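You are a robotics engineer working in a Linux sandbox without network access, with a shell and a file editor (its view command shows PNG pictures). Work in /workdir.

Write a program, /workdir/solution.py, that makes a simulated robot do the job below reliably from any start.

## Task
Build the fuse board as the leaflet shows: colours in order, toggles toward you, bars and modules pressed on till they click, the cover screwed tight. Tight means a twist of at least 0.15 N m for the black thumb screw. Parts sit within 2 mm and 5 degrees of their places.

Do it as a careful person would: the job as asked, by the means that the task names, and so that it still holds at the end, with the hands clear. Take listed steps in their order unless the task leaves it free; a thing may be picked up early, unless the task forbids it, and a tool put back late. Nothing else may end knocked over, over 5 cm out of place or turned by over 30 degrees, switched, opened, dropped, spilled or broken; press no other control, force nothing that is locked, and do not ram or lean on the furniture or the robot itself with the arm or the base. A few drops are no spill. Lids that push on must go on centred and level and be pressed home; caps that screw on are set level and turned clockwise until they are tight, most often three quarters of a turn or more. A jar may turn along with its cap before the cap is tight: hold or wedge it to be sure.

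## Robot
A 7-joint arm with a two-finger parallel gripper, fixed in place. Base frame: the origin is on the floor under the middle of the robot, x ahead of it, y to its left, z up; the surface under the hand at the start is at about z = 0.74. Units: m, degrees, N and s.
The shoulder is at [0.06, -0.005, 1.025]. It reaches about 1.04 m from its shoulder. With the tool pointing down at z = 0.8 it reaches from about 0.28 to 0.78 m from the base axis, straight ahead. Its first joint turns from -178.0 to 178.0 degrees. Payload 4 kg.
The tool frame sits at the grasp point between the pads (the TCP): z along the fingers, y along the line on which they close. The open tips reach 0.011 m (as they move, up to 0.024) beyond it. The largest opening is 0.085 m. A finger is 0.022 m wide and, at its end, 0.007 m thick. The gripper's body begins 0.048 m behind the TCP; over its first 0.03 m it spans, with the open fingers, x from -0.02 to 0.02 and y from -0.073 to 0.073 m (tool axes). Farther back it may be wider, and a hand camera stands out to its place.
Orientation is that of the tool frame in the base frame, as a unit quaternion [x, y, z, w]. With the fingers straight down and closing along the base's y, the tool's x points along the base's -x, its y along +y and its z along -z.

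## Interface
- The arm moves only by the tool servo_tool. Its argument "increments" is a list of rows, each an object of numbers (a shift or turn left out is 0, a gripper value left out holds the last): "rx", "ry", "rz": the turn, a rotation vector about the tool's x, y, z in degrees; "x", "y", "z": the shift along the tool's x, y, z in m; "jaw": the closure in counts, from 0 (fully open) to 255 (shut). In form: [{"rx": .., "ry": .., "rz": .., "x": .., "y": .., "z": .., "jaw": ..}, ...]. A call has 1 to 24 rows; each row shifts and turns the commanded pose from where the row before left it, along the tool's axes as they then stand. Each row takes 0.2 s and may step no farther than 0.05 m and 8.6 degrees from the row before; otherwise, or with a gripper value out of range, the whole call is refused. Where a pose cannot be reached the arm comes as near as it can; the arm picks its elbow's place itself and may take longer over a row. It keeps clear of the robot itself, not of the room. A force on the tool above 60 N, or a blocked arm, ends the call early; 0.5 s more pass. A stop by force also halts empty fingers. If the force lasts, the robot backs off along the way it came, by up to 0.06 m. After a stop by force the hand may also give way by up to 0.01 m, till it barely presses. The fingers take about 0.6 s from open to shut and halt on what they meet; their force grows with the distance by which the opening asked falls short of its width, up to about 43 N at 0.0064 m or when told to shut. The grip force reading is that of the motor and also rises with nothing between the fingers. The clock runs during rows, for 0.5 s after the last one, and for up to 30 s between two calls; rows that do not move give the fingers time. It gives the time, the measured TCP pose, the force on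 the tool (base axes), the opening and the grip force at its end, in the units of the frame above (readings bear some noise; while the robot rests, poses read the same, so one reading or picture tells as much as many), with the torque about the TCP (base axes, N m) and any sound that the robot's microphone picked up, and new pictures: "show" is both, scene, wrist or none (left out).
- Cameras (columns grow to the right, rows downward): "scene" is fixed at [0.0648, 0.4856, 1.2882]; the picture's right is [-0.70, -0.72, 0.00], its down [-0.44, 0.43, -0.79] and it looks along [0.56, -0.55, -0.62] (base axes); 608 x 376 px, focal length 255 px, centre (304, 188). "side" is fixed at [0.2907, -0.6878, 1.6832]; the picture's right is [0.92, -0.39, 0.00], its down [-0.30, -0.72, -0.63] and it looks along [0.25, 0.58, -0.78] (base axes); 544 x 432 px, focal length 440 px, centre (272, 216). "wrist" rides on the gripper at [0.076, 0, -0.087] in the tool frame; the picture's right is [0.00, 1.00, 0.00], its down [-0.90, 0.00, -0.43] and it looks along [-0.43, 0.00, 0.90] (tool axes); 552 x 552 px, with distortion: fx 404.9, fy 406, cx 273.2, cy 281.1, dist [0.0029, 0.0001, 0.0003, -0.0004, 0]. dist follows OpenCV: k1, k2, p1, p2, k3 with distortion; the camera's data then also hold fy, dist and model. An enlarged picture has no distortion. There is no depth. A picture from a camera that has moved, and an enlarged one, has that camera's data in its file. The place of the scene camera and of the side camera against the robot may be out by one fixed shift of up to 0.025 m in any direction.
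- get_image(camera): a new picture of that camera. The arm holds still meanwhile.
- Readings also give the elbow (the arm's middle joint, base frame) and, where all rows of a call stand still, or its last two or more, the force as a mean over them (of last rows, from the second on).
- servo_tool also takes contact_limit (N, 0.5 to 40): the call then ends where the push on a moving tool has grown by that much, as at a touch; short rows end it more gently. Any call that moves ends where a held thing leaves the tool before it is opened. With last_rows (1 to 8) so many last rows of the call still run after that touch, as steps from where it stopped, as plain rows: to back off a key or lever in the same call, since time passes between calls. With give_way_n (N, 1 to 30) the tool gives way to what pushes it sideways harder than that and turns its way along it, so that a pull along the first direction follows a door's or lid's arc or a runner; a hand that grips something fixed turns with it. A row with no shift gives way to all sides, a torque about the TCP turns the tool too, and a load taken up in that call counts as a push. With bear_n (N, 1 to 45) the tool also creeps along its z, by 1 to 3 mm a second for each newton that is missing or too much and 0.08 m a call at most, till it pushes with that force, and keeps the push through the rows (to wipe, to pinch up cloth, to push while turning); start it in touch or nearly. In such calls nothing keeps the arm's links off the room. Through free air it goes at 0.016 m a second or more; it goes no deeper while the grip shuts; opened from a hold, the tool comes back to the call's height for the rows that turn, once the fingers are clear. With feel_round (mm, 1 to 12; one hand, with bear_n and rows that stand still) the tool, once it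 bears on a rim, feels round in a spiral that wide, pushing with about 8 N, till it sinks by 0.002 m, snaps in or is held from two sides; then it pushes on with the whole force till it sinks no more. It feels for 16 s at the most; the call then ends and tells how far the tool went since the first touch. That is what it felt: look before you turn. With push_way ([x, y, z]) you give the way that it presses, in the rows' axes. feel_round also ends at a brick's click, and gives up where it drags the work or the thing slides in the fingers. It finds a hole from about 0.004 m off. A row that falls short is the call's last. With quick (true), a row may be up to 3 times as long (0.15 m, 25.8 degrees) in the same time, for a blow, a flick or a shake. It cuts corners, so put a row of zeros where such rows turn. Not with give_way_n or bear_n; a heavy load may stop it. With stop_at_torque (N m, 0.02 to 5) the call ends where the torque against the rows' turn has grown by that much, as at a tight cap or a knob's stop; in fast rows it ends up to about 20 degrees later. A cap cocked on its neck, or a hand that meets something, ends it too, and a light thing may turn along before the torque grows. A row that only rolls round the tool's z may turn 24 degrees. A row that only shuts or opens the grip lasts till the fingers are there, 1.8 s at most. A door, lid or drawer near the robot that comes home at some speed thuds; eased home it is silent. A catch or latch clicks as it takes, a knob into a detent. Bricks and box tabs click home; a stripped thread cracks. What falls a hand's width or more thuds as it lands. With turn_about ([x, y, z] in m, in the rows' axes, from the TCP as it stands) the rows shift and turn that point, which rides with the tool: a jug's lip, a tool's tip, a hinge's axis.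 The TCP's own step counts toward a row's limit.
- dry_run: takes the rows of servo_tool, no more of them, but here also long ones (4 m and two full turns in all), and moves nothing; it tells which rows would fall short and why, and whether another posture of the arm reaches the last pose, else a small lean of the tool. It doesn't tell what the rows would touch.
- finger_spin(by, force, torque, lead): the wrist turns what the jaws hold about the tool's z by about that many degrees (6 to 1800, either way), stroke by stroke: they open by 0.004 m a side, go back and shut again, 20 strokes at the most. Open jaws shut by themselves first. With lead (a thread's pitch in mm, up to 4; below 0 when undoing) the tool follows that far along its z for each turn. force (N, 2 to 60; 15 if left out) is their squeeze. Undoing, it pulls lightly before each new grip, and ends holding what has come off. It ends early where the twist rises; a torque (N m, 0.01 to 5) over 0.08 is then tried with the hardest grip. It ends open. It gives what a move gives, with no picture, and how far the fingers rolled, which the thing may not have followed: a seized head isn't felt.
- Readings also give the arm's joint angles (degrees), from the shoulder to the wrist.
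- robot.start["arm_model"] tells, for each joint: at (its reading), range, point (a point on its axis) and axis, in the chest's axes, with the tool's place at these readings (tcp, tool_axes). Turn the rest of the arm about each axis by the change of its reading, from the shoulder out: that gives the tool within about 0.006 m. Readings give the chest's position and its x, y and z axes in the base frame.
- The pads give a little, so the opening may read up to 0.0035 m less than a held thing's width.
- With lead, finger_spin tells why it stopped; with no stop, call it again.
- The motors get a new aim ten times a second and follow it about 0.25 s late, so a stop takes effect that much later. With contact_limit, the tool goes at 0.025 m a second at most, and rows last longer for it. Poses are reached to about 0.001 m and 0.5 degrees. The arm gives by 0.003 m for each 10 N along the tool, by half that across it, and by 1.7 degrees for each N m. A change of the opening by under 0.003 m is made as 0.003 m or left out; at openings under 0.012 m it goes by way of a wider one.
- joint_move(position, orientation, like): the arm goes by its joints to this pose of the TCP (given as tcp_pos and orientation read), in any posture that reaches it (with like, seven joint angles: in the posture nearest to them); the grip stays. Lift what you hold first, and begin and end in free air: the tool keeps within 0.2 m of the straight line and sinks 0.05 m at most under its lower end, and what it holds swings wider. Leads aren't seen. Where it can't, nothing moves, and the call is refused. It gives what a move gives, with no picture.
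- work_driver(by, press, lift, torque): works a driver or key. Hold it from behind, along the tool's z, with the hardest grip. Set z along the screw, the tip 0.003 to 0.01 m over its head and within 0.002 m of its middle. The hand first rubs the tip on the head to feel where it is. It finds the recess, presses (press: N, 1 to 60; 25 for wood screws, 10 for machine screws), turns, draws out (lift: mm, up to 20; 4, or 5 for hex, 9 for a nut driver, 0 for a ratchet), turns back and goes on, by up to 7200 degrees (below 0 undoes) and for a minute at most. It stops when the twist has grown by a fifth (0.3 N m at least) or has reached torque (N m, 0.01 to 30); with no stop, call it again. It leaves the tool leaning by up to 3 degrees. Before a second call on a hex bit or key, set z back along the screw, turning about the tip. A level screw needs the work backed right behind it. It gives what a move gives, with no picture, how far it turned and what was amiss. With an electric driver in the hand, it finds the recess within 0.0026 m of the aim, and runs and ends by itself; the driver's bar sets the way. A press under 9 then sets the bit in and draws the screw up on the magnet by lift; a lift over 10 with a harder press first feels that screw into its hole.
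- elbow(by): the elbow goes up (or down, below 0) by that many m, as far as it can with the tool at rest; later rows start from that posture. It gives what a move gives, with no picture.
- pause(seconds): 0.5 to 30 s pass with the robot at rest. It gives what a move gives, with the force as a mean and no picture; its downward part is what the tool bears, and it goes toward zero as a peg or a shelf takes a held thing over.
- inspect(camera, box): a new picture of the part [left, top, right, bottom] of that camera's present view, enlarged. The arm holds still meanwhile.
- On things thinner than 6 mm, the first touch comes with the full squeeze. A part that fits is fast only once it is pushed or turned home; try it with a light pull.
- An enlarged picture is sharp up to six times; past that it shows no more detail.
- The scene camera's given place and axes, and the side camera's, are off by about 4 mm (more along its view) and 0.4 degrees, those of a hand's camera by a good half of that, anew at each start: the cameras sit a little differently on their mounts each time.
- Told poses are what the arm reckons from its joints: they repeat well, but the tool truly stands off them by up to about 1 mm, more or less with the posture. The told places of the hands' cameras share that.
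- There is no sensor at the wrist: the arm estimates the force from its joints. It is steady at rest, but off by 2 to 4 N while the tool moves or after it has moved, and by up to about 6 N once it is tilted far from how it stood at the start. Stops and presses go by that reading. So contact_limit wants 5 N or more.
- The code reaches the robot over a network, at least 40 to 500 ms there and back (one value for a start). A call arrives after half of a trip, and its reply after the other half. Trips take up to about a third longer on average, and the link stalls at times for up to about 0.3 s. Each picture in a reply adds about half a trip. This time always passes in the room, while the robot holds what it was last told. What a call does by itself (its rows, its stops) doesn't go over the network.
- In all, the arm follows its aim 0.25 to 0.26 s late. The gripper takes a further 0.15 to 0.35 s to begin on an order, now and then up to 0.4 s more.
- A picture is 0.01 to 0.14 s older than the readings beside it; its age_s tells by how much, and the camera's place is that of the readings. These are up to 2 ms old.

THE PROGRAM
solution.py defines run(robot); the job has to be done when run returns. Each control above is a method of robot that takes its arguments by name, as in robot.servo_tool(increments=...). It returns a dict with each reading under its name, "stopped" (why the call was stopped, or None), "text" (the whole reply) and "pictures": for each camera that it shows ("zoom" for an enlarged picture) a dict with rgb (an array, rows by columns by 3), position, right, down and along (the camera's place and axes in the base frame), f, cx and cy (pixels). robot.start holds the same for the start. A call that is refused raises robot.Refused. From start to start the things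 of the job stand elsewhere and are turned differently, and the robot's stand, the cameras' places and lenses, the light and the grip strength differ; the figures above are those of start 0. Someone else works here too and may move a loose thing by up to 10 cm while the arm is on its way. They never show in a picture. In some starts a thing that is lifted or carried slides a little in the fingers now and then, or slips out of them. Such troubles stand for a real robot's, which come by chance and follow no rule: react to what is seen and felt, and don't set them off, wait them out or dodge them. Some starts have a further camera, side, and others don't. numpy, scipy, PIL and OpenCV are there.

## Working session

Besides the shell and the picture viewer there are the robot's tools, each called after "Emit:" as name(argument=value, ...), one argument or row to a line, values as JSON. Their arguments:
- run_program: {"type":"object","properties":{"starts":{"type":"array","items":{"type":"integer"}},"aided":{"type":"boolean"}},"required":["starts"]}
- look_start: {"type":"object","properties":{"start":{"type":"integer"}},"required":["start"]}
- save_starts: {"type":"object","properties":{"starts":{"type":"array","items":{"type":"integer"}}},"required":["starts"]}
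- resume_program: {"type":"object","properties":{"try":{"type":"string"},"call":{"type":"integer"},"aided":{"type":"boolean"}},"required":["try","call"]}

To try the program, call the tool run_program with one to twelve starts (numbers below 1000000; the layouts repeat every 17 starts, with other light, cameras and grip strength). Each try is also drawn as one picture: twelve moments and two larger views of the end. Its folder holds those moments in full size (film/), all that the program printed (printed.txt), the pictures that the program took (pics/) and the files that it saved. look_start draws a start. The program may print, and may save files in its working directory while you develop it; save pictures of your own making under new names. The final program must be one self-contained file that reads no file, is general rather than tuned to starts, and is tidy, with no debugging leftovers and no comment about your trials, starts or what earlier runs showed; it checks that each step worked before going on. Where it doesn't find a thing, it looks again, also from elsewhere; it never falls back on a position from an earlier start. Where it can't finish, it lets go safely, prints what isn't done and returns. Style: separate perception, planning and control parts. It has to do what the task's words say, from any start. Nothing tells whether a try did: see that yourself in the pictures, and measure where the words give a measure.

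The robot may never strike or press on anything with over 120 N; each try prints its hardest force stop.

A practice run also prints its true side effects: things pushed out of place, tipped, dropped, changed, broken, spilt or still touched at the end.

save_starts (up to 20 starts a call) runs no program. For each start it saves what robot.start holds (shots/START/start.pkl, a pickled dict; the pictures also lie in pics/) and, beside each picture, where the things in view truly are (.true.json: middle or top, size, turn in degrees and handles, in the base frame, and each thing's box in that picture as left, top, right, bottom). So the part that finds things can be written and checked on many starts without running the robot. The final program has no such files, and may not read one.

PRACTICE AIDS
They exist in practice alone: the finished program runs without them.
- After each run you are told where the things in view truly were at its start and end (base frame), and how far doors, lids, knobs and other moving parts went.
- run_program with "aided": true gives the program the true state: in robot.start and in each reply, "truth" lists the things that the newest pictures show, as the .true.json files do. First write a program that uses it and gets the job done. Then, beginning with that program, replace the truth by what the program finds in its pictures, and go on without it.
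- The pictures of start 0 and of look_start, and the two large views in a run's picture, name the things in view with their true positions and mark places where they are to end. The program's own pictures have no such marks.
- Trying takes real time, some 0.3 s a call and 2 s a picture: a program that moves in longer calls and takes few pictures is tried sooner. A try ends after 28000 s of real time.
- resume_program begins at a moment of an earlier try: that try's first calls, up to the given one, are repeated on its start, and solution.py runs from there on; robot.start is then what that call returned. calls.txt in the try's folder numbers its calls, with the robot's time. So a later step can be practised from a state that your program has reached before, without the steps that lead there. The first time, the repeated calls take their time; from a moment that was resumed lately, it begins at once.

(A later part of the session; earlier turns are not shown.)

Emit:
run_program(
  starts=[87,88,89,99,100,101,102,103,108,110],
)

```text
start 87: the program ran to its end; ended at 2021 s after 1060 calls; force stops 0; side effects: none; picture: runs/025_start87/film.png
truly, at the start (base frame, m): fuse board case middle [0.561, -0.016, 0.784], turned -4.0 degrees; black cable entry middle [0.554, -0.237, 0.762], turned -90.0 degrees; black cable entry middle [0.554, -0.301, 0.762], turned -90.0 degrees; black cable entry middle [0.52, -0.177, 0.753], turned 21.0 degrees; black cable entry middle [0.492, -0.492, 0.753], turned 132.0 degrees; white fuse board cover middle [0.684, -0.333, 0.776], turned -90.0 degrees; red isolator module middle [0.784, 0.43, 0.764], turned 0.0 degrees; teal leakage module middle [0.718, 0.324, 0.789], turned -90.0 degrees; black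 breaker module middle [0.604, 0.363, 0.789], turned -90.0 degrees; yellow breaker module middle [0.604, 0.222, 0.789], turned -90.0 degrees; blue breaker module middle [0.604, 0.269, 0.789], turned -90.0 degrees; orange breaker module middle [0.604, 0.175, 0.789], turned -90.0 degrees; purple breaker module middle [0.604, 0.41, 0.789], turned -90.0 degrees; green breaker module middle [0.604, 0.316, 0.789], turned -90.0 degrees; grey blank module middle [0.718, 0.256, 0.785], turned -90.0 degrees; grey blank module middle [0.767, 0.151, 0.758], turned -48.0 degrees
truly, at the end (base frame, m): fuse board case middle [0.57, -0.01, 0.784], turned -90.0 degrees; black cable entry middle [0.652, -0.039, 0.781], turned 90.0 degrees; black cable entry middle [0.653, -0.1, 0.781], turned 90.0 degrees; black cable entry middle [0.652, 0.021, 0.781], turned 90.0 degrees; black cable entry middle [0.652, 0.08, 0.781], turned 90.0 degrees; white fuse board cover middle [0.57, -0.01, 0.821], turned -90.0 degrees; red isolator module middle [0.547, 0.081, 0.803], turned -90.0 degrees; teal leakage module middle [0.548, 0.045, 0.804], turned -90.0 degrees; black breaker module middle [0.548, 0.018, 0.804], turned -90.0 degrees; yellow breaker module middle [0.548, 0.0, 0.804], turned -90.0 degrees; blue breaker module middle [0.548, -0.019, 0.804], turned -90.0 degrees; orange breaker module middle [0.548, -0.036, 0.804], turned -90.0 degrees; purple breaker module middle [0.548, -0.054, 0.804], turned -90.0 degrees; green breaker module middle [0.548, -0.073, 0.804], turned -90.0 degrees; grey blank module middle [0.548, -0.091, 0.799], turned -90.0 degrees; grey blank module middle [0.548, -0.109, 0.8], turned -90.0 degrees
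The fuse board is built. 2 setbacks

start 88: the program ran to its end; ended at 2066 s after 1181 calls; force stops 0; side effects: none; picture: runs/025_start88/film.png
truly, at the start (base frame, m): fuse board case middle [0.594, -0.134, 0.784], turned -10.0 degrees; black cable entry middle [0.498, -0.28, 0.753], turned -8.0 degrees; black cable entry middle [0.554, -0.401, 0.762], turned -90.0 degrees; black cable entry middle [0.554, -0.465, 0.762], turned -90.0 degrees; black cable entry middle [0.554, -0.529, 0.762], turned -90.0 degrees; white fuse board cover middle [0.684, -0.433, 0.776], turned -90.0 degrees; red isolator module middle [0.718, 0.298, 0.789], turned -90.0 degrees; teal leakage module middle [0.718, 0.224, 0.789], turned -90.0 degrees; black breaker module middle [0.604, 0.263, 0.789], turned -90.0 degrees; yellow breaker module middle [0.604, 0.122, 0.789], turned -90.0 degrees; blue breaker module middle [0.604, 0.169, 0.789], turned -90.0 degrees; orange breaker module middle [0.604, 0.075, 0.789], turned -90.0 degrees; purple breaker module middle [0.604, 0.31, 0.789], turned -90.0 degrees; green breaker module middle [0.604, 0.216, 0.789], turned -90.0 degrees; grey blank module middle [0.76, 0.045, 0.757], turned -90.0 degrees; grey blank module middle [0.765, 0.127, 0.758], turned -3.0 degrees
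truly, at the end (base frame, m): fuse board case middle [0.52, -0.11, 0.784], turned -90.0 degrees; black cable entry middle [0.603, -0.019, 0.781], turned 90.0 degrees; black cable entry middle [0.603, -0.199, 0.781], turned -90.0 degrees; black cable entry middle [0.603, -0.139, 0.781], turned 90.0 degrees; black cable entry middle [0.603, -0.079, 0.781], turned -90.0 degrees; white fuse board cover middle [0.52, -0.109, 0.821], turned -90.0 degrees; red isolator module middle [0.498, -0.019, 0.804], turned -90.0 degrees; teal leakage module middle [0.498, -0.055, 0.804], turned -90.0 degrees; black breaker module middle [0.499, -0.082, 0.804], turned -90.0 degrees; yellow breaker module middle [0.499, -0.1, 0.804], turned -90.0 degrees; blue breaker module middle [0.499, -0.118, 0.804], turned -90.0 degrees; orange breaker module middle [0.499, -0.136, 0.804], turned -90.0 degrees; purple breaker module middle [0.499, -0.154, 0.804], turned -90.0 degrees; green breaker module middle [0.499, -0.173, 0.804], turned -90.0 degrees; grey blank module middle [0.499, -0.191, 0.799], turned 90.0 degrees; grey blank module middle [0.499, -0.208, 0.799], turned 90.0 degrees
The fuse board is built. 2 setbacks

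start 89: the program ran to its end; ended at 2350 s after 1125 calls; force stops 0; side effects: fuse blank0 on the floor; picture: runs/025_start89/film.png
truly, at the start (base frame, m): fuse board case middle [0.52, -0.04, 0.784], turned -3.0 degrees; black cable entry middle [0.558, -0.292, 0.762], turned -90.0 degrees; black cable entry middle [0.584, -0.21, 0.753], turned 53.0 degrees; black cable entry middle [0.517, -0.253, 0.762], turned 72.0 degrees; black cable entry middle [0.571, -0.525, 0.762], turned 28.0 degrees; white fuse board cover middle [0.688, -0.388, 0.776], turned -90.0 degrees; red isolator module middle [0.794, 0.347, 0.763], turned 0.0 degrees; teal leakage module middle [0.718, 0.274, 0.789], turned -90.0 degrees; black breaker module middle [0.604, 0.313, 0.789], turned -90.0 degrees; yellow breaker module middle [0.604, 0.172, 0.789], turned -90.0 degrees; blue breaker module middle [0.604, 0.219, 0.789], turned -90.0 degrees; orange breaker module middle [0.604, 0.125, 0.789], turned -90.0 degrees; purple breaker module middle [0.604, 0.36, 0.789], turned -90.0 degrees; green breaker module middle [0.604, 0.266, 0.789], turned -90.0 degrees; grey blank module middle [0.767, 0.217, 0.758], turned -1.0 degrees; grey blank module middle [0.702, 0.105, 0.758], turned -93.0 degrees
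truly, at the end (base frame, m): fuse board case middle [0.511, -0.079, 0.784], turned -90.0 degrees; black cable entry middle [0.594, -0.049, 0.781], turned 90.0 degrees; black cable entry middle [0.594, -0.169, 0.781], turned -90.0 degrees; black cable entry middle [0.594, 0.011, 0.781], turned -90.0 degrees; black cable entry middle [0.594, -0.11, 0.781], turned -90.0 degrees; white fuse board cover middle [0.689, -0.388, 0.776], turned -90.0 degrees; red isolator module middle [0.49, 0.012, 0.804], turned -90.0 degrees; teal leakage module middle [0.49, -0.024, 0.804], turned -90.0 degrees; black breaker module middle [0.49, -0.052, 0.804], turned -90.0 degrees; yellow breaker module middle [0.49, -0.069, 0.804], turned -90.0 degrees; blue breaker module middle [0.49, -0.087, 0.804], turned -90.0 degrees; orange breaker module middle [0.49, -0.106, 0.804], turned -90.0 degrees; purple breaker module middle [0.49, -0.124, 0.804], turned -90.0 degrees; green breaker module middle [0.49, -0.142, 0.804], turned -90.0 degrees; grey blank module middle [0.07, -0.314, 0.009], turned -105.0 degrees; grey blank module middle [0.489, -0.16, 0.799], turned 89.0 degrees
Not done: fit the blank; fit the comb; fit the cover; fit the thumb screw; fit t 21 setbacks

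start 99: the program ran to its end; ended at 1955 s after 1100 calls; force stops 0; side effects: none; picture: runs/025_start99/film.png
truly, at the start (base frame, m): fuse board case middle [0.515, -0.16, 0.784], turned -90.0 degrees; black cable entry middle [0.507, -0.387, 0.762], turned -91.0 degrees; black cable entry middle [0.643, -0.3, 0.753], turned 50.0 degrees; black cable entry middle [0.505, -0.515, 0.762], turned -91.0 degrees; black cable entry middle [0.52, -0.619, 0.762], turned -68.0 degrees; white fuse board cover middle [0.635, -0.485, 0.776], turned -91.0 degrees; red isolator module middle [0.668, 0.248, 0.789], turned -90.0 degrees; teal leakage module middle [0.668, 0.174, 0.789], turned -90.0 degrees; black breaker module middle [0.554, 0.213, 0.789], turned -90.0 degrees; yellow breaker module middle [0.554, 0.072, 0.789], turned -90.0 degrees; blue breaker module middle [0.554, 0.119, 0.789], turned -90.0 degrees; orange breaker module middle [0.554, 0.025, 0.789], turned -90.0 degrees; purple breaker module middle [0.554, 0.26, 0.789], turned -90.0 degrees; green breaker module middle [0.554, 0.166, 0.789], turned -90.0 degrees; grey blank module middle [0.683, 0.292, 0.779], turned 102.0 degrees; grey blank module middle [0.734, 0.083, 0.755], turned 0.0 degrees
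truly, at the end (base frame, m): fuse board case middle [0.515, -0.16, 0.784], turned -90.0 degrees; black cable entry middle [0.598, -0.129, 0.781], turned 90.0 degrees; black cable entry middle [0.599, -0.249, 0.781], turned -90.0 degrees; black cable entry middle [0.597, -0.069, 0.781], turned 90.0 degrees; black cable entry middle [0.598, -0.189, 0.781], turned -90.0 degrees; white fuse board cover middle [0.515, -0.16, 0.821], turned -90.0 degrees; red isolator module middle [0.493, -0.069, 0.804], turned -90.0 degrees; teal leakage module middle [0.493, -0.105, 0.804], turned -90.0 degrees; black breaker module middle [0.494, -0.133, 0.804], turned -90.0 degrees; yellow breaker module middle [0.494, -0.151, 0.804], turned -90.0 degrees; blue breaker module middle [0.494, -0.169, 0.804], turned -90.0 degrees; orange breaker module middle [0.494, -0.187, 0.804], turned -90.0 degrees; purple breaker module middle [0.494, -0.205, 0.804], turned -90.0 degrees; green breaker module middle [0.494, -0.223, 0.804], turned -90.0 degrees; grey blank module middle [0.494, -0.241, 0.8], turned -90.0 degrees; grey blank module middle [0.494, -0.258, 0.799], turned -90.0 degrees
The fuse board is built. 1 setbacks

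start 100: the program ran to its end; ended at 1988 s after 1149 calls; force stops 0; side effects: none; picture: runs/025_start100/film.png
truly, at the start (base frame, m): fuse board case middle [0.472, -0.026, 0.784], turned -180.0 degrees; black cable entry middle [0.492, -0.177, 0.758], turned -111.0 degrees; black cable entry middle [0.518, -0.301, 0.762], turned -87.0 degrees; black cable entry middle [0.509, -0.365, 0.762], turned -92.0 degrees; black cable entry middle [0.528, -0.501, 0.747], turned 37.0 degrees; white fuse board cover middle [0.64, -0.337, 0.776], turned -92.0 degrees; red isolator module middle [0.706, 0.409, 0.788], turned 177.0 degrees; teal leakage module middle [0.668, 0.324, 0.789], turned -90.0 degrees; black breaker module middle [0.554, 0.363, 0.789], turned -90.0 degrees; yellow breaker module middle [0.554, 0.222, 0.789], turned -90.0 degrees; blue breaker module middle [0.554, 0.269, 0.789], turned -90.0 degrees; orange breaker module middle [0.554, 0.175, 0.789], turned -90.0 degrees; purple breaker module middle [0.554, 0.41, 0.789], turned -90.0 degrees; green breaker module middle [0.554, 0.316, 0.789], turned -90.0 degrees; grey blank module middle [0.706, 0.151, 0.758], turned -53.0 degrees; grey blank module middle [0.636, 0.177, 0.784], turned -178.0 degrees
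truly, at the end (base frame, m): fuse board case middle [0.52, -0.029, 0.784], turned -90.0 degrees; black cable entry middle [0.603, 0.0, 0.781], turned -90.0 degrees; black cable entry middle [0.603, -0.059, 0.781], turned -90.0 degrees; black cable entry middle [0.603, 0.06, 0.781], turned -90.0 degrees; black cable entry middle [0.603, -0.119, 0.781], turned 90.0 degrees; white fuse board cover middle [0.521, -0.028, 0.821], turned -90.0 degrees; red isolator module middle [0.498, 0.061, 0.803], turned -90.0 degrees; teal leakage module middle [0.498, 0.025, 0.804], turned -90.0 degrees; black breaker module middle [0.499, -0.002, 0.804], turned -90.0 degrees; yellow breaker module middle [0.499, -0.02, 0.804], turned -90.0 degrees; blue breaker module middle [0.499, -0.038, 0.804], turned -90.0 degrees; orange breaker module middle [0.499, -0.056, 0.804], turned -90.0 degrees; purple breaker module middle [0.499, -0.074, 0.804], turned -90.0 degrees; green breaker module middle [0.499, -0.092, 0.804], turned -90.0 degrees; grey blank module middle [0.498, -0.128, 0.8], turned 90.0 degrees; grey blank module middle [0.498, -0.11, 0.8], turned -90.0 degrees
The fuse board is built. 6 setbacks

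start 101: the program ran to its end; ended at 1787 s after 1030 calls; force stops 0; side effects: none; picture: runs/025_start101/film.png
truly, at the start (base frame, m): fuse board case middle [0.586, -0.028, 0.784], turned 179.0 degrees; black cable entry middle [0.561, -0.252, 0.762], turned -160.0 degrees; black cable entry middle [0.604, -0.351, 0.762], turned -90.0 degrees; black cable entry middle [0.604, -0.415, 0.762], turned -90.0 degrees; black cable entry middle [0.604, -0.479, 0.762], turned -90.0 degrees; white fuse board cover middle [0.734, -0.383, 0.776], turned -90.0 degrees; red isolator module middle [0.774, 0.346, 0.789], turned -91.0 degrees; teal leakage module middle [0.772, 0.272, 0.789], turned -91.0 degrees; black breaker module middle [0.659, 0.314, 0.789], turned -91.0 degrees; yellow breaker module middle [0.656, 0.173, 0.789], turned -91.0 degrees; blue breaker module middle [0.657, 0.22, 0.789], turned -91.0 degrees; orange breaker module middle [0.654, 0.126, 0.789], turned -91.0 degrees; purple breaker module middle [0.661, 0.361, 0.789], turned -91.0 degrees; green breaker module middle [0.658, 0.267, 0.789], turned -91.0 degrees; grey blank module middle [0.738, 0.214, 0.784], turned 170.0 degrees; grey blank module middle [0.817, 0.204, 0.758], turned 1.0 degrees
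truly, at the end (base frame, m): fuse board case middle [0.52, -0.08, 0.784], turned -90.0 degrees; black cable entry middle [0.602, 0.01, 0.781], turned 90.0 degrees; black cable entry middle [0.602, -0.11, 0.781], turned -90.0 degrees; black cable entry middle [0.602, -0.17, 0.781], turned -90.0 degrees; black cable entry middle [0.602, -0.05, 0.781], turned -90.0 degrees; white fuse board cover middle [0.519, -0.081, 0.821], turned -90.0 degrees; red isolator module middle [0.498, 0.01, 0.804], turned -90.0 degrees; teal leakage module middle [0.498, -0.026, 0.803], turned -90.0 degrees; black breaker module middle [0.498, -0.053, 0.804], turned -90.0 degrees; yellow breaker module middle [0.498, -0.071, 0.803], turned -90.0 degrees; blue breaker module middle [0.498, -0.089, 0.804], turned -90.0 degrees; orange breaker module middle [0.498, -0.107, 0.803], turned -90.0 degrees; purple breaker module middle [0.498, -0.125, 0.804], turned -90.0 degrees; green breaker module middle [0.498, -0.143, 0.804], turned -90.0 degrees; grey blank module middle [0.497, -0.16, 0.8], turned -90.0 degrees; grey blank module middle [0.498, -0.179, 0.799], turned -90.0 degrees
The fuse board is built. 0 setbacks

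start 102: the program ran to its end; ended at 1785 s after 1030 calls; force stops 0; side effects: none; picture: runs/025_start102/film.png
truly, at the start (base frame, m): fuse board case middle [0.655, -0.07, 0.784], turned -90.0 degrees; black cable entry middle [0.567, -0.246, 0.762], turned -175.0 degrees; black cable entry middle [0.608, -0.347, 0.762], turned -93.0 degrees; black cable entry middle [0.604, -0.411, 0.762], turned -93.0 degrees; black cable entry middle [0.601, -0.475, 0.762], turned -93.0 degrees; white fuse board cover middle [0.736, -0.386, 0.776], turned -93.0 degrees; red isolator module middle [0.768, 0.348, 0.789], turned -90.0 degrees; teal leakage module middle [0.768, 0.274, 0.789], turned -90.0 degrees; black breaker module middle [0.654, 0.313, 0.789], turned -90.0 degrees; yellow breaker module middle [0.654, 0.172, 0.789], turned -90.0 degrees; blue breaker module middle [0.654, 0.219, 0.789], turned -90.0 degrees; orange breaker module middle [0.654, 0.125, 0.789], turned -90.0 degrees; purple breaker module middle [0.654, 0.36, 0.789], turned -90.0 degrees; green breaker module middle [0.654, 0.266, 0.789], turned -90.0 degrees; grey blank module middle [0.819, 0.189, 0.758], turned 9.0 degrees; grey blank module middle [0.768, 0.15, 0.785], turned -90.0 degrees
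truly, at the end (base frame, m): fuse board case middle [0.52, -0.071, 0.784], turned -91.0 degrees; black cable entry middle [0.603, 0.018, 0.781], turned 89.0 degrees; black cable entry middle [0.601, -0.162, 0.781], turned -90.0 degrees; black cable entry middle [0.602, -0.102, 0.781], turned 90.0 degrees; black cable entry middle [0.603, -0.042, 0.781], turned -91.0 degrees; white fuse board cover middle [0.52, -0.071, 0.821], turned -90.0 degrees; red isolator module middle [0.499, 0.019, 0.804], turned -91.0 degrees; teal leakage module middle [0.498, -0.017, 0.803], turned -91.0 degrees; black breaker module middle [0.499, -0.044, 0.803], turned -91.0 degrees; yellow breaker module middle [0.498, -0.062, 0.803], turned -91.0 degrees; blue breaker module middle [0.498, -0.08, 0.804], turned -91.0 degrees; orange breaker module middle [0.498, -0.098, 0.804], turned -91.0 degrees; purple breaker module middle [0.498, -0.116, 0.804], turned -91.0 degrees; green breaker module middle [0.498, -0.134, 0.804], turned -91.0 degrees; grey blank module middle [0.497, -0.169, 0.799], turned 90.0 degrees; grey blank module middle [0.497, -0.152, 0.799], turned -91.0 degrees
The fuse board is built. 1 setbacks

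start 103: the program ran to its end; ended at 2139 s after 1175 calls; force stops 0; side effects: none; picture: runs/025_start103/film.png
truly, at the start (base frame, m): fuse board case middle [0.673, -0.137, 0.784], turned -8.0 degrees; black cable entry middle [0.604, -0.337, 0.762], turned -90.0 degrees; black cable entry middle [0.604, -0.401, 0.762], turned -90.0 degrees; black cable entry middle [0.604, -0.465, 0.762], turned -90.0 degrees; black cable entry middle [0.497, -0.291, 0.753], turned -83.0 degrees; white fuse board cover middle [0.734, -0.433, 0.776], turned -90.0 degrees; red isolator module middle [0.763, 0.28, 0.789], turned -94.0 degrees; teal leakage module middle [0.757, 0.207, 0.789], turned -94.0 degrees; black breaker module middle [0.646, 0.254, 0.789], turned -94.0 degrees; yellow breaker module middle [0.635, 0.114, 0.789], turned -94.0 degrees; blue breaker module middle [0.639, 0.161, 0.789], turned -94.0 degrees; orange breaker module middle [0.632, 0.067, 0.789], turned -94.0 degrees; purple breaker module middle [0.65, 0.301, 0.789], turned -94.0 degrees; green breaker module middle [0.643, 0.208, 0.789], turned -94.0 degrees; grey blank module middle [0.752, 0.139, 0.785], turned -94.0 degrees; grey blank module middle [0.778, 0.038, 0.758], turned -52.0 degrees
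truly, at the end (base frame, m): fuse board case middle [0.52, -0.12, 0.784], turned -90.0 degrees; black cable entry middle [0.603, -0.21, 0.781], turned 90.0 degrees; black cable entry middle [0.603, -0.15, 0.781], turned 90.0 degrees; black cable entry middle [0.603, -0.091, 0.781], turned -90.0 degrees; black cable entry middle [0.603, -0.03, 0.781], turned 90.0 degrees; white fuse board cover middle [0.521, -0.12, 0.821], turned -90.0 degrees; red isolator module middle [0.498, -0.03, 0.803], turned -90.0 degrees; teal leakage module middle [0.498, -0.066, 0.804], turned -90.0 degrees; black breaker module middle [0.499, -0.093, 0.804], turned -90.0 degrees; yellow breaker module middle [0.499, -0.111, 0.804], turned -90.0 degrees; blue breaker module middle [0.499, -0.129, 0.804], turned -90.0 degrees; orange breaker module middle [0.499, -0.147, 0.804], turned -90.0 degrees; purple breaker module middle [0.499, -0.165, 0.804], turned -90.0 degrees; green breaker module middle [0.499, -0.183, 0.804], turned -90.0 degrees; grey blank module middle [0.498, -0.201, 0.799], turned -90.0 degrees; grey blank module middle [0.498, -0.219, 0.799], turned 90.0 degrees
The fuse board is built. 8 setbacks

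start 108: the program ran to its end; ended at 1839 s after 1076 calls; force stops 0; side effects: none; picture: runs/025_start108/film.png
truly, at the start (base frame, m): fuse board case middle [0.586, -0.113, 0.784], turned 6.0 degrees; black cable entry middle [0.601, -0.253, 0.762], turned 22.0 degrees; black cable entry middle [0.604, -0.351, 0.762], turned -90.0 degrees; black cable entry middle [0.604, -0.415, 0.762], turned -90.0 degrees; black cable entry middle [0.604, -0.479, 0.762], turned -90.0 degrees; white fuse board cover middle [0.734, -0.383, 0.776], turned -90.0 degrees; red isolator module middle [0.768, 0.348, 0.789], turned -90.0 degrees; teal leakage module middle [0.768, 0.274, 0.789], turned -90.0 degrees; black breaker module middle [0.654, 0.313, 0.789], turned -90.0 degrees; yellow breaker module middle [0.654, 0.172, 0.789], turned -90.0 degrees; blue breaker module middle [0.654, 0.219, 0.789], turned -90.0 degrees; orange breaker module middle [0.654, 0.125, 0.789], turned -90.0 degrees; purple breaker module middle [0.654, 0.36, 0.789], turned -90.0 degrees; green breaker module middle [0.654, 0.266, 0.789], turned -90.0 degrees; grey blank module middle [0.768, 0.206, 0.785], turned -90.0 degrees; grey blank module middle [0.808, 0.084, 0.755], turned -84.0 degrees
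truly, at the end (base frame, m): fuse board case middle [0.498, -0.069, 0.784], turned -90.0 degrees; black cable entry middle [0.581, 0.021, 0.781], turned 90.0 degrees; black cable entry middle [0.58, -0.159, 0.781], turned 90.0 degrees; black cable entry middle [0.581, -0.099, 0.781], turned -90.0 degrees; black cable entry middle [0.581, -0.039, 0.781], turned 89.0 degrees; white fuse board cover middle [0.498, -0.069, 0.821], turned -90.0 degrees; red isolator module middle [0.476, 0.021, 0.804], turned -90.0 degrees; teal leakage module middle [0.476, -0.014, 0.804], turned -90.0 degrees; black breaker module middle [0.476, -0.042, 0.804], turned -90.0 degrees; yellow breaker module middle [0.476, -0.06, 0.804], turned -90.0 degrees; blue breaker module middle [0.476, -0.078, 0.804], turned -90.0 degrees; orange breaker module middle [0.476, -0.096, 0.804], turned -90.0 degrees; purple breaker module middle [0.476, -0.114, 0.804], turned -90.0 degrees; green breaker module middle [0.476, -0.132, 0.804], turned -90.0 degrees; grey blank module middle [0.476, -0.15, 0.799], turned -90.0 degrees; grey blank module middle [0.475, -0.168, 0.799], turned -90.0 degrees
The fuse board is built. 3 setbacks

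start 110: the program ran to its end; ended at 1818 s after 989 calls; force stops 0; side effects: none; picture: runs/025_start110/film.png
truly, at the start (base frame, m): fuse board case middle [0.605, -0.02, 0.784], turned -90.0 degrees; black cable entry middle [0.554, -0.237, 0.762], turned -90.0 degrees; black cable entry middle [0.554, -0.301, 0.762], turned -90.0 degrees; black cable entry middle [0.554, -0.365, 0.762], turned -90.0 degrees; black cable entry middle [0.554, -0.429, 0.762], turned -90.0 degrees; white fuse board cover middle [0.684, -0.333, 0.776], turned -90.0 degrees; red isolator module middle [0.718, 0.398, 0.789], turned -90.0 degrees; teal leakage module middle [0.718, 0.324, 0.789], turned -90.0 degrees; black breaker module middle [0.604, 0.363, 0.789], turned -90.0 degrees; yellow breaker module middle [0.604, 0.222, 0.789], turned -90.0 degrees; blue breaker module middle [0.604, 0.269, 0.789], turned -90.0 degrees; orange breaker module middle [0.604, 0.175, 0.789], turned -90.0 degrees; purple breaker module middle [0.604, 0.41, 0.789], turned -90.0 degrees; green breaker module middle [0.604, 0.316, 0.789], turned -90.0 degrees; grey blank module middle [0.712, 0.148, 0.758], turned -90.0 degrees; grey blank module middle [0.768, 0.255, 0.758], turned 4.0 degrees
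truly, at the end (base frame, m): fuse board case middle [0.511, -0.02, 0.784], turned -90.0 degrees; black cable entry middle [0.594, -0.11, 0.781], turned 90.0 degrees; black cable entry middle [0.594, -0.05, 0.781], turned -90.0 degrees; black cable entry middle [0.594, 0.01, 0.781], turned 90.0 degrees; black cable entry middle [0.593, 0.07, 0.781], turned 90.0 degrees; white fuse board cover middle [0.511, -0.02, 0.821], turned -90.0 degrees; red isolator module middle [0.489, 0.07, 0.804], turned -90.0 degrees; teal leakage module middle [0.489, 0.034, 0.804], turned -90.0 degrees; black breaker module middle [0.489, 0.007, 0.804], turned -90.0 degrees; yellow breaker module middle [0.489, -0.011, 0.804], turned -90.0 degrees; blue breaker module middle [0.489, -0.029, 0.804], turned -90.0 degrees; orange breaker module middle [0.489, -0.047, 0.804], turned -90.0 degrees; purple breaker module middle [0.489, -0.065, 0.804], turned -90.0 degrees; green breaker module middle [0.489, -0.083, 0.804], turned -90.0 degrees; grey blank module middle [0.489, -0.101, 0.8], turned 90.0 degrees; grey blank module middle [0.489, -0.119, 0.8], turned 90.0 degrees
The fuse board is built. 0 setbacks
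```

```bash
cd /workdir; cp -r src /tmp/src_025; grep -n -e '^!!' -e '^==' -e ' pick' -e put_down runs/025_start89/log.txt | head -80; wc -l src/*.py
```

```text
1:== 0 look the table over call 0 t 0 cpu 1 pics 0
41:== 1 stand the case facing the robot call 26 t 44.2 cpu 29 pics 12
48: pick case [  0.  -22.   48.2   0.    0.  180. ] w35 c1.0 lean0
56: put_down [450. -70. 740. -90.   0.   0.] lean0
59:!! #43 Could not stand the case facing the robot yet: it slipped out of the fingers.
81: pick case [  0.  -22.   48.2   0.    0.  180. ] w35 c1.0 lean0
89: put_down [450. -70. 740. -90.   0.   0.] lean0
102:== 2 fit the blue bar call 93 t 222.4 cpu 40 pics 34
106: pick blue bar [  0.    0.   29.9 180.    0.  180. ] w14 c0.5 lean0
117:!! #107 Could not fit the blue bar yet: it slipped out of the fingers.
126: pick blue bar [  0.  -10.4  15.5 -90.   30.  180. ] w84 c2.1 lean15
159:== 3 fit the green bar call 146 t 320.2 cpu 44 pics 47
165: pick green bar [   0.    22.1   11.6 -180.     0.   -90. ] w23 c1.1 lean0
174: put_down [680.  -87.6 747.  180.    0.   90. ] lean0
186: pick green bar [  0.   10.4  15.5  90.   30.  180. ] w84 c2.1 lean60
220:== 4 fit the cable entry call 202 t 417.1 cpu 48 pics 58
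227: pick cable entry [ -0.    0.   39.9   0.    0.  180. ] w14 c0.4 lean0
253:== 5 fit the cable entry call 232 t 473.2 cpu 50 pics 65
259: pick cable entry [ -0.    0.   39.9   0.    0.  180. ] w14 c0.4 lean1
270:!! #249 Could not fit the cable entry yet: it slipped out of the fingers.
283:== 6 fit the cable entry call 263 t 540.3 cpu 55 pics 76
289: pick cable entry [  7.2   0.   39.8   0.   15.  180. ] w14 c0.4 lean15
315:== 7 fit the cable entry call 292 t 597.6 cpu 57 pics 83
320: pick cable entry [ -0.    0.   39.9   0.    0.  180. ] w14 c0.4 lean0
345:== 8 stand the case facing the robot call 319 t 649.1 cpu 59 pics 90
351: pick case [  0.  -22.   48.2   0.    0.  180. ] w35 c1.0 lean0
359: put_down [510. -80. 740. -90.   0.   0.] lean0
372:== 9 fit the red isolator call 347 t 707.3 cpu 65 pics 98
380: pick red isolator [ 24.4   0.   54.8   0.  -45.    0. ] w45 c1.3 lean42
390: put_down [ 349.9 -414.9  757.8   40.   -90.     0. ] lean44
404: pick red isolator [ 18.    0.   65.7 180.  -45.  180. ] w45 c0.6 lean45
414: put_down [ 320. -440.  740. -160.    0.    0.] lean45
426: pick red isolator [  0.2   0.   66.4   0.    0.  180. ] w45 c0.3 lean0
458:== 10 fit the teal leakage module call 425 t 871.9 cpu 69 pics 115
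462: pick teal leakage module [  5.2   0.   66.4   0.    0.  180. ] w45 c0.4 lean0
494:== 11 fit the black breaker call 455 t 925.4 cpu 72 pics 122
500: pick black breaker [  5.2   0.   66.4   0.    0.  180. ] w45 c0.5 lean0
532:== 12 fit the yellow breaker call 487 t 981.7 cpu 74 pics 129
536: pick yellow breaker [  5.2   0.   66.4   0.    0.  180. ] w45 c0.5 lean0
567:== 13 fit the blue breaker call 516 t 1031.7 cpu 77 pics 136
571: pick blue breaker [  5.2   0.   66.4   0.    0.  180. ] w45 c0.5 lean0
601:== 14 fit the orange breaker call 544 t 1081.5 cpu 80 pics 143
605: pick orange breaker [  5.2   0.   66.4   0.    0.  180. ] w45 c0.5 lean0
635:== 15 fit the purple breaker call 572 t 1129.9 cpu 83 pics 150
641: pick purple breaker [  5.2   0.   66.4   0.    0.  180. ] w45 c0.5 lean0
672:== 16 fit the green breaker call 603 t 1186.1 cpu 86 pics 157
677: pick green breaker [  5.2   0.   66.4   0.    0.  180. ] w45 c0.5 lean0
708:== 17 fit the blank call 633 t 1240.2 cpu 89 pics 164
713: pick blank [-16.3   0.   38.  -90.    0.  -90. ] w64 c0.8 lean0
722: put_down [326.1 165.5 748.8 100.   90.    0. ] lean1
734: pick blank [-16.2   0.   40.4   0.  -45.  180. ] w54 c0.8 lean44
748: put_down [ 320. -480.  740.   40.    0.    0.] lean48
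764: pick blank [  5.2   0.   66.4   0.    0.  180. ] w45 c0.4 lean0
796:== 18 fit the blank call 715 t 1410.2 cpu 97 pics 185
802: pick blank [ 16.8  -4.5  38.   75.    0.  -90. ] w64 c0.8 lean15
811: put_down [ 287.1  188.   748.8 -160.   -90.     0. ] lean15
823: pick blank [ 16.6   0.   40.4 180.  -45.  180. ] w54 c0.8 lean45
832: put_down [ 320. -480.  740. -160.    0.    0.] lean45
835:!! #751 Could not fit the blank yet: it slipped out of the fingers.
843: pick blank [ 16.6   0.   40.4 180.  -45.  180. ] w54 c0.8 lean44
853: put_down [ 320. -480.  740. -160.    0.    0.] lean46
855:!! #771 Could not fit the blank yet: it slipped out of the fingers.
864: pick blank [ 16.5   0.   32.    0.  -90.    0. ] w54 c0.6 lean1
873: put_down [377.5 169.7 748.8 -60.  -90.    0. ] lean0
885: pick blank [ 16.6   0.   40.4 180.  -45.  180. ] w54 c0.8 lean44
894: put_down [ 320. -480.  740.   40.    0.    0.] lean46
897:!! #812 Could not fit the blank yet: it slipped out of the fingers.
913:!! #833 Could not fit the blank yet: it is not where it was.
927:!! #850 Could not fit the blank yet: it is not where it was.
941:!! #867 Could not fit the blank yet: it is not where it was.
954:!! #883 Could not fit the blank yet: it is not where it was.
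986:!! #929 Could not fit the blank yet: it is not where it was.
998:!! #944 Could not fit the blank yet: it is not where it was.
1013:!! #962 Could not fit the blank yet: it is not where it was.
1026:!! #978 Could not fit the blank yet: it is not where it was.
1041:!! #996 Could not fit the blank yet: it is not where it was.
1075:!! #1044 Could not fit the blank yet: it is not where it was.
1090:!! #1062 Could not fit the blank yet: it is not where it was.
1103:!! #1078 Could not fit the blank yet: it is not where it was.
1115:!! #1093 Could not fit the blank yet: it is not where it was.
   304 src/a_geometry.py
   269 src/b_parts.py
   124 src/c_arm.py
   466 src/d_vision.py
   339 src/e_scene.py
   468 src/f_plan.py
   187 src/g_control.py
   603 src/h_job.py
  2760 total
```

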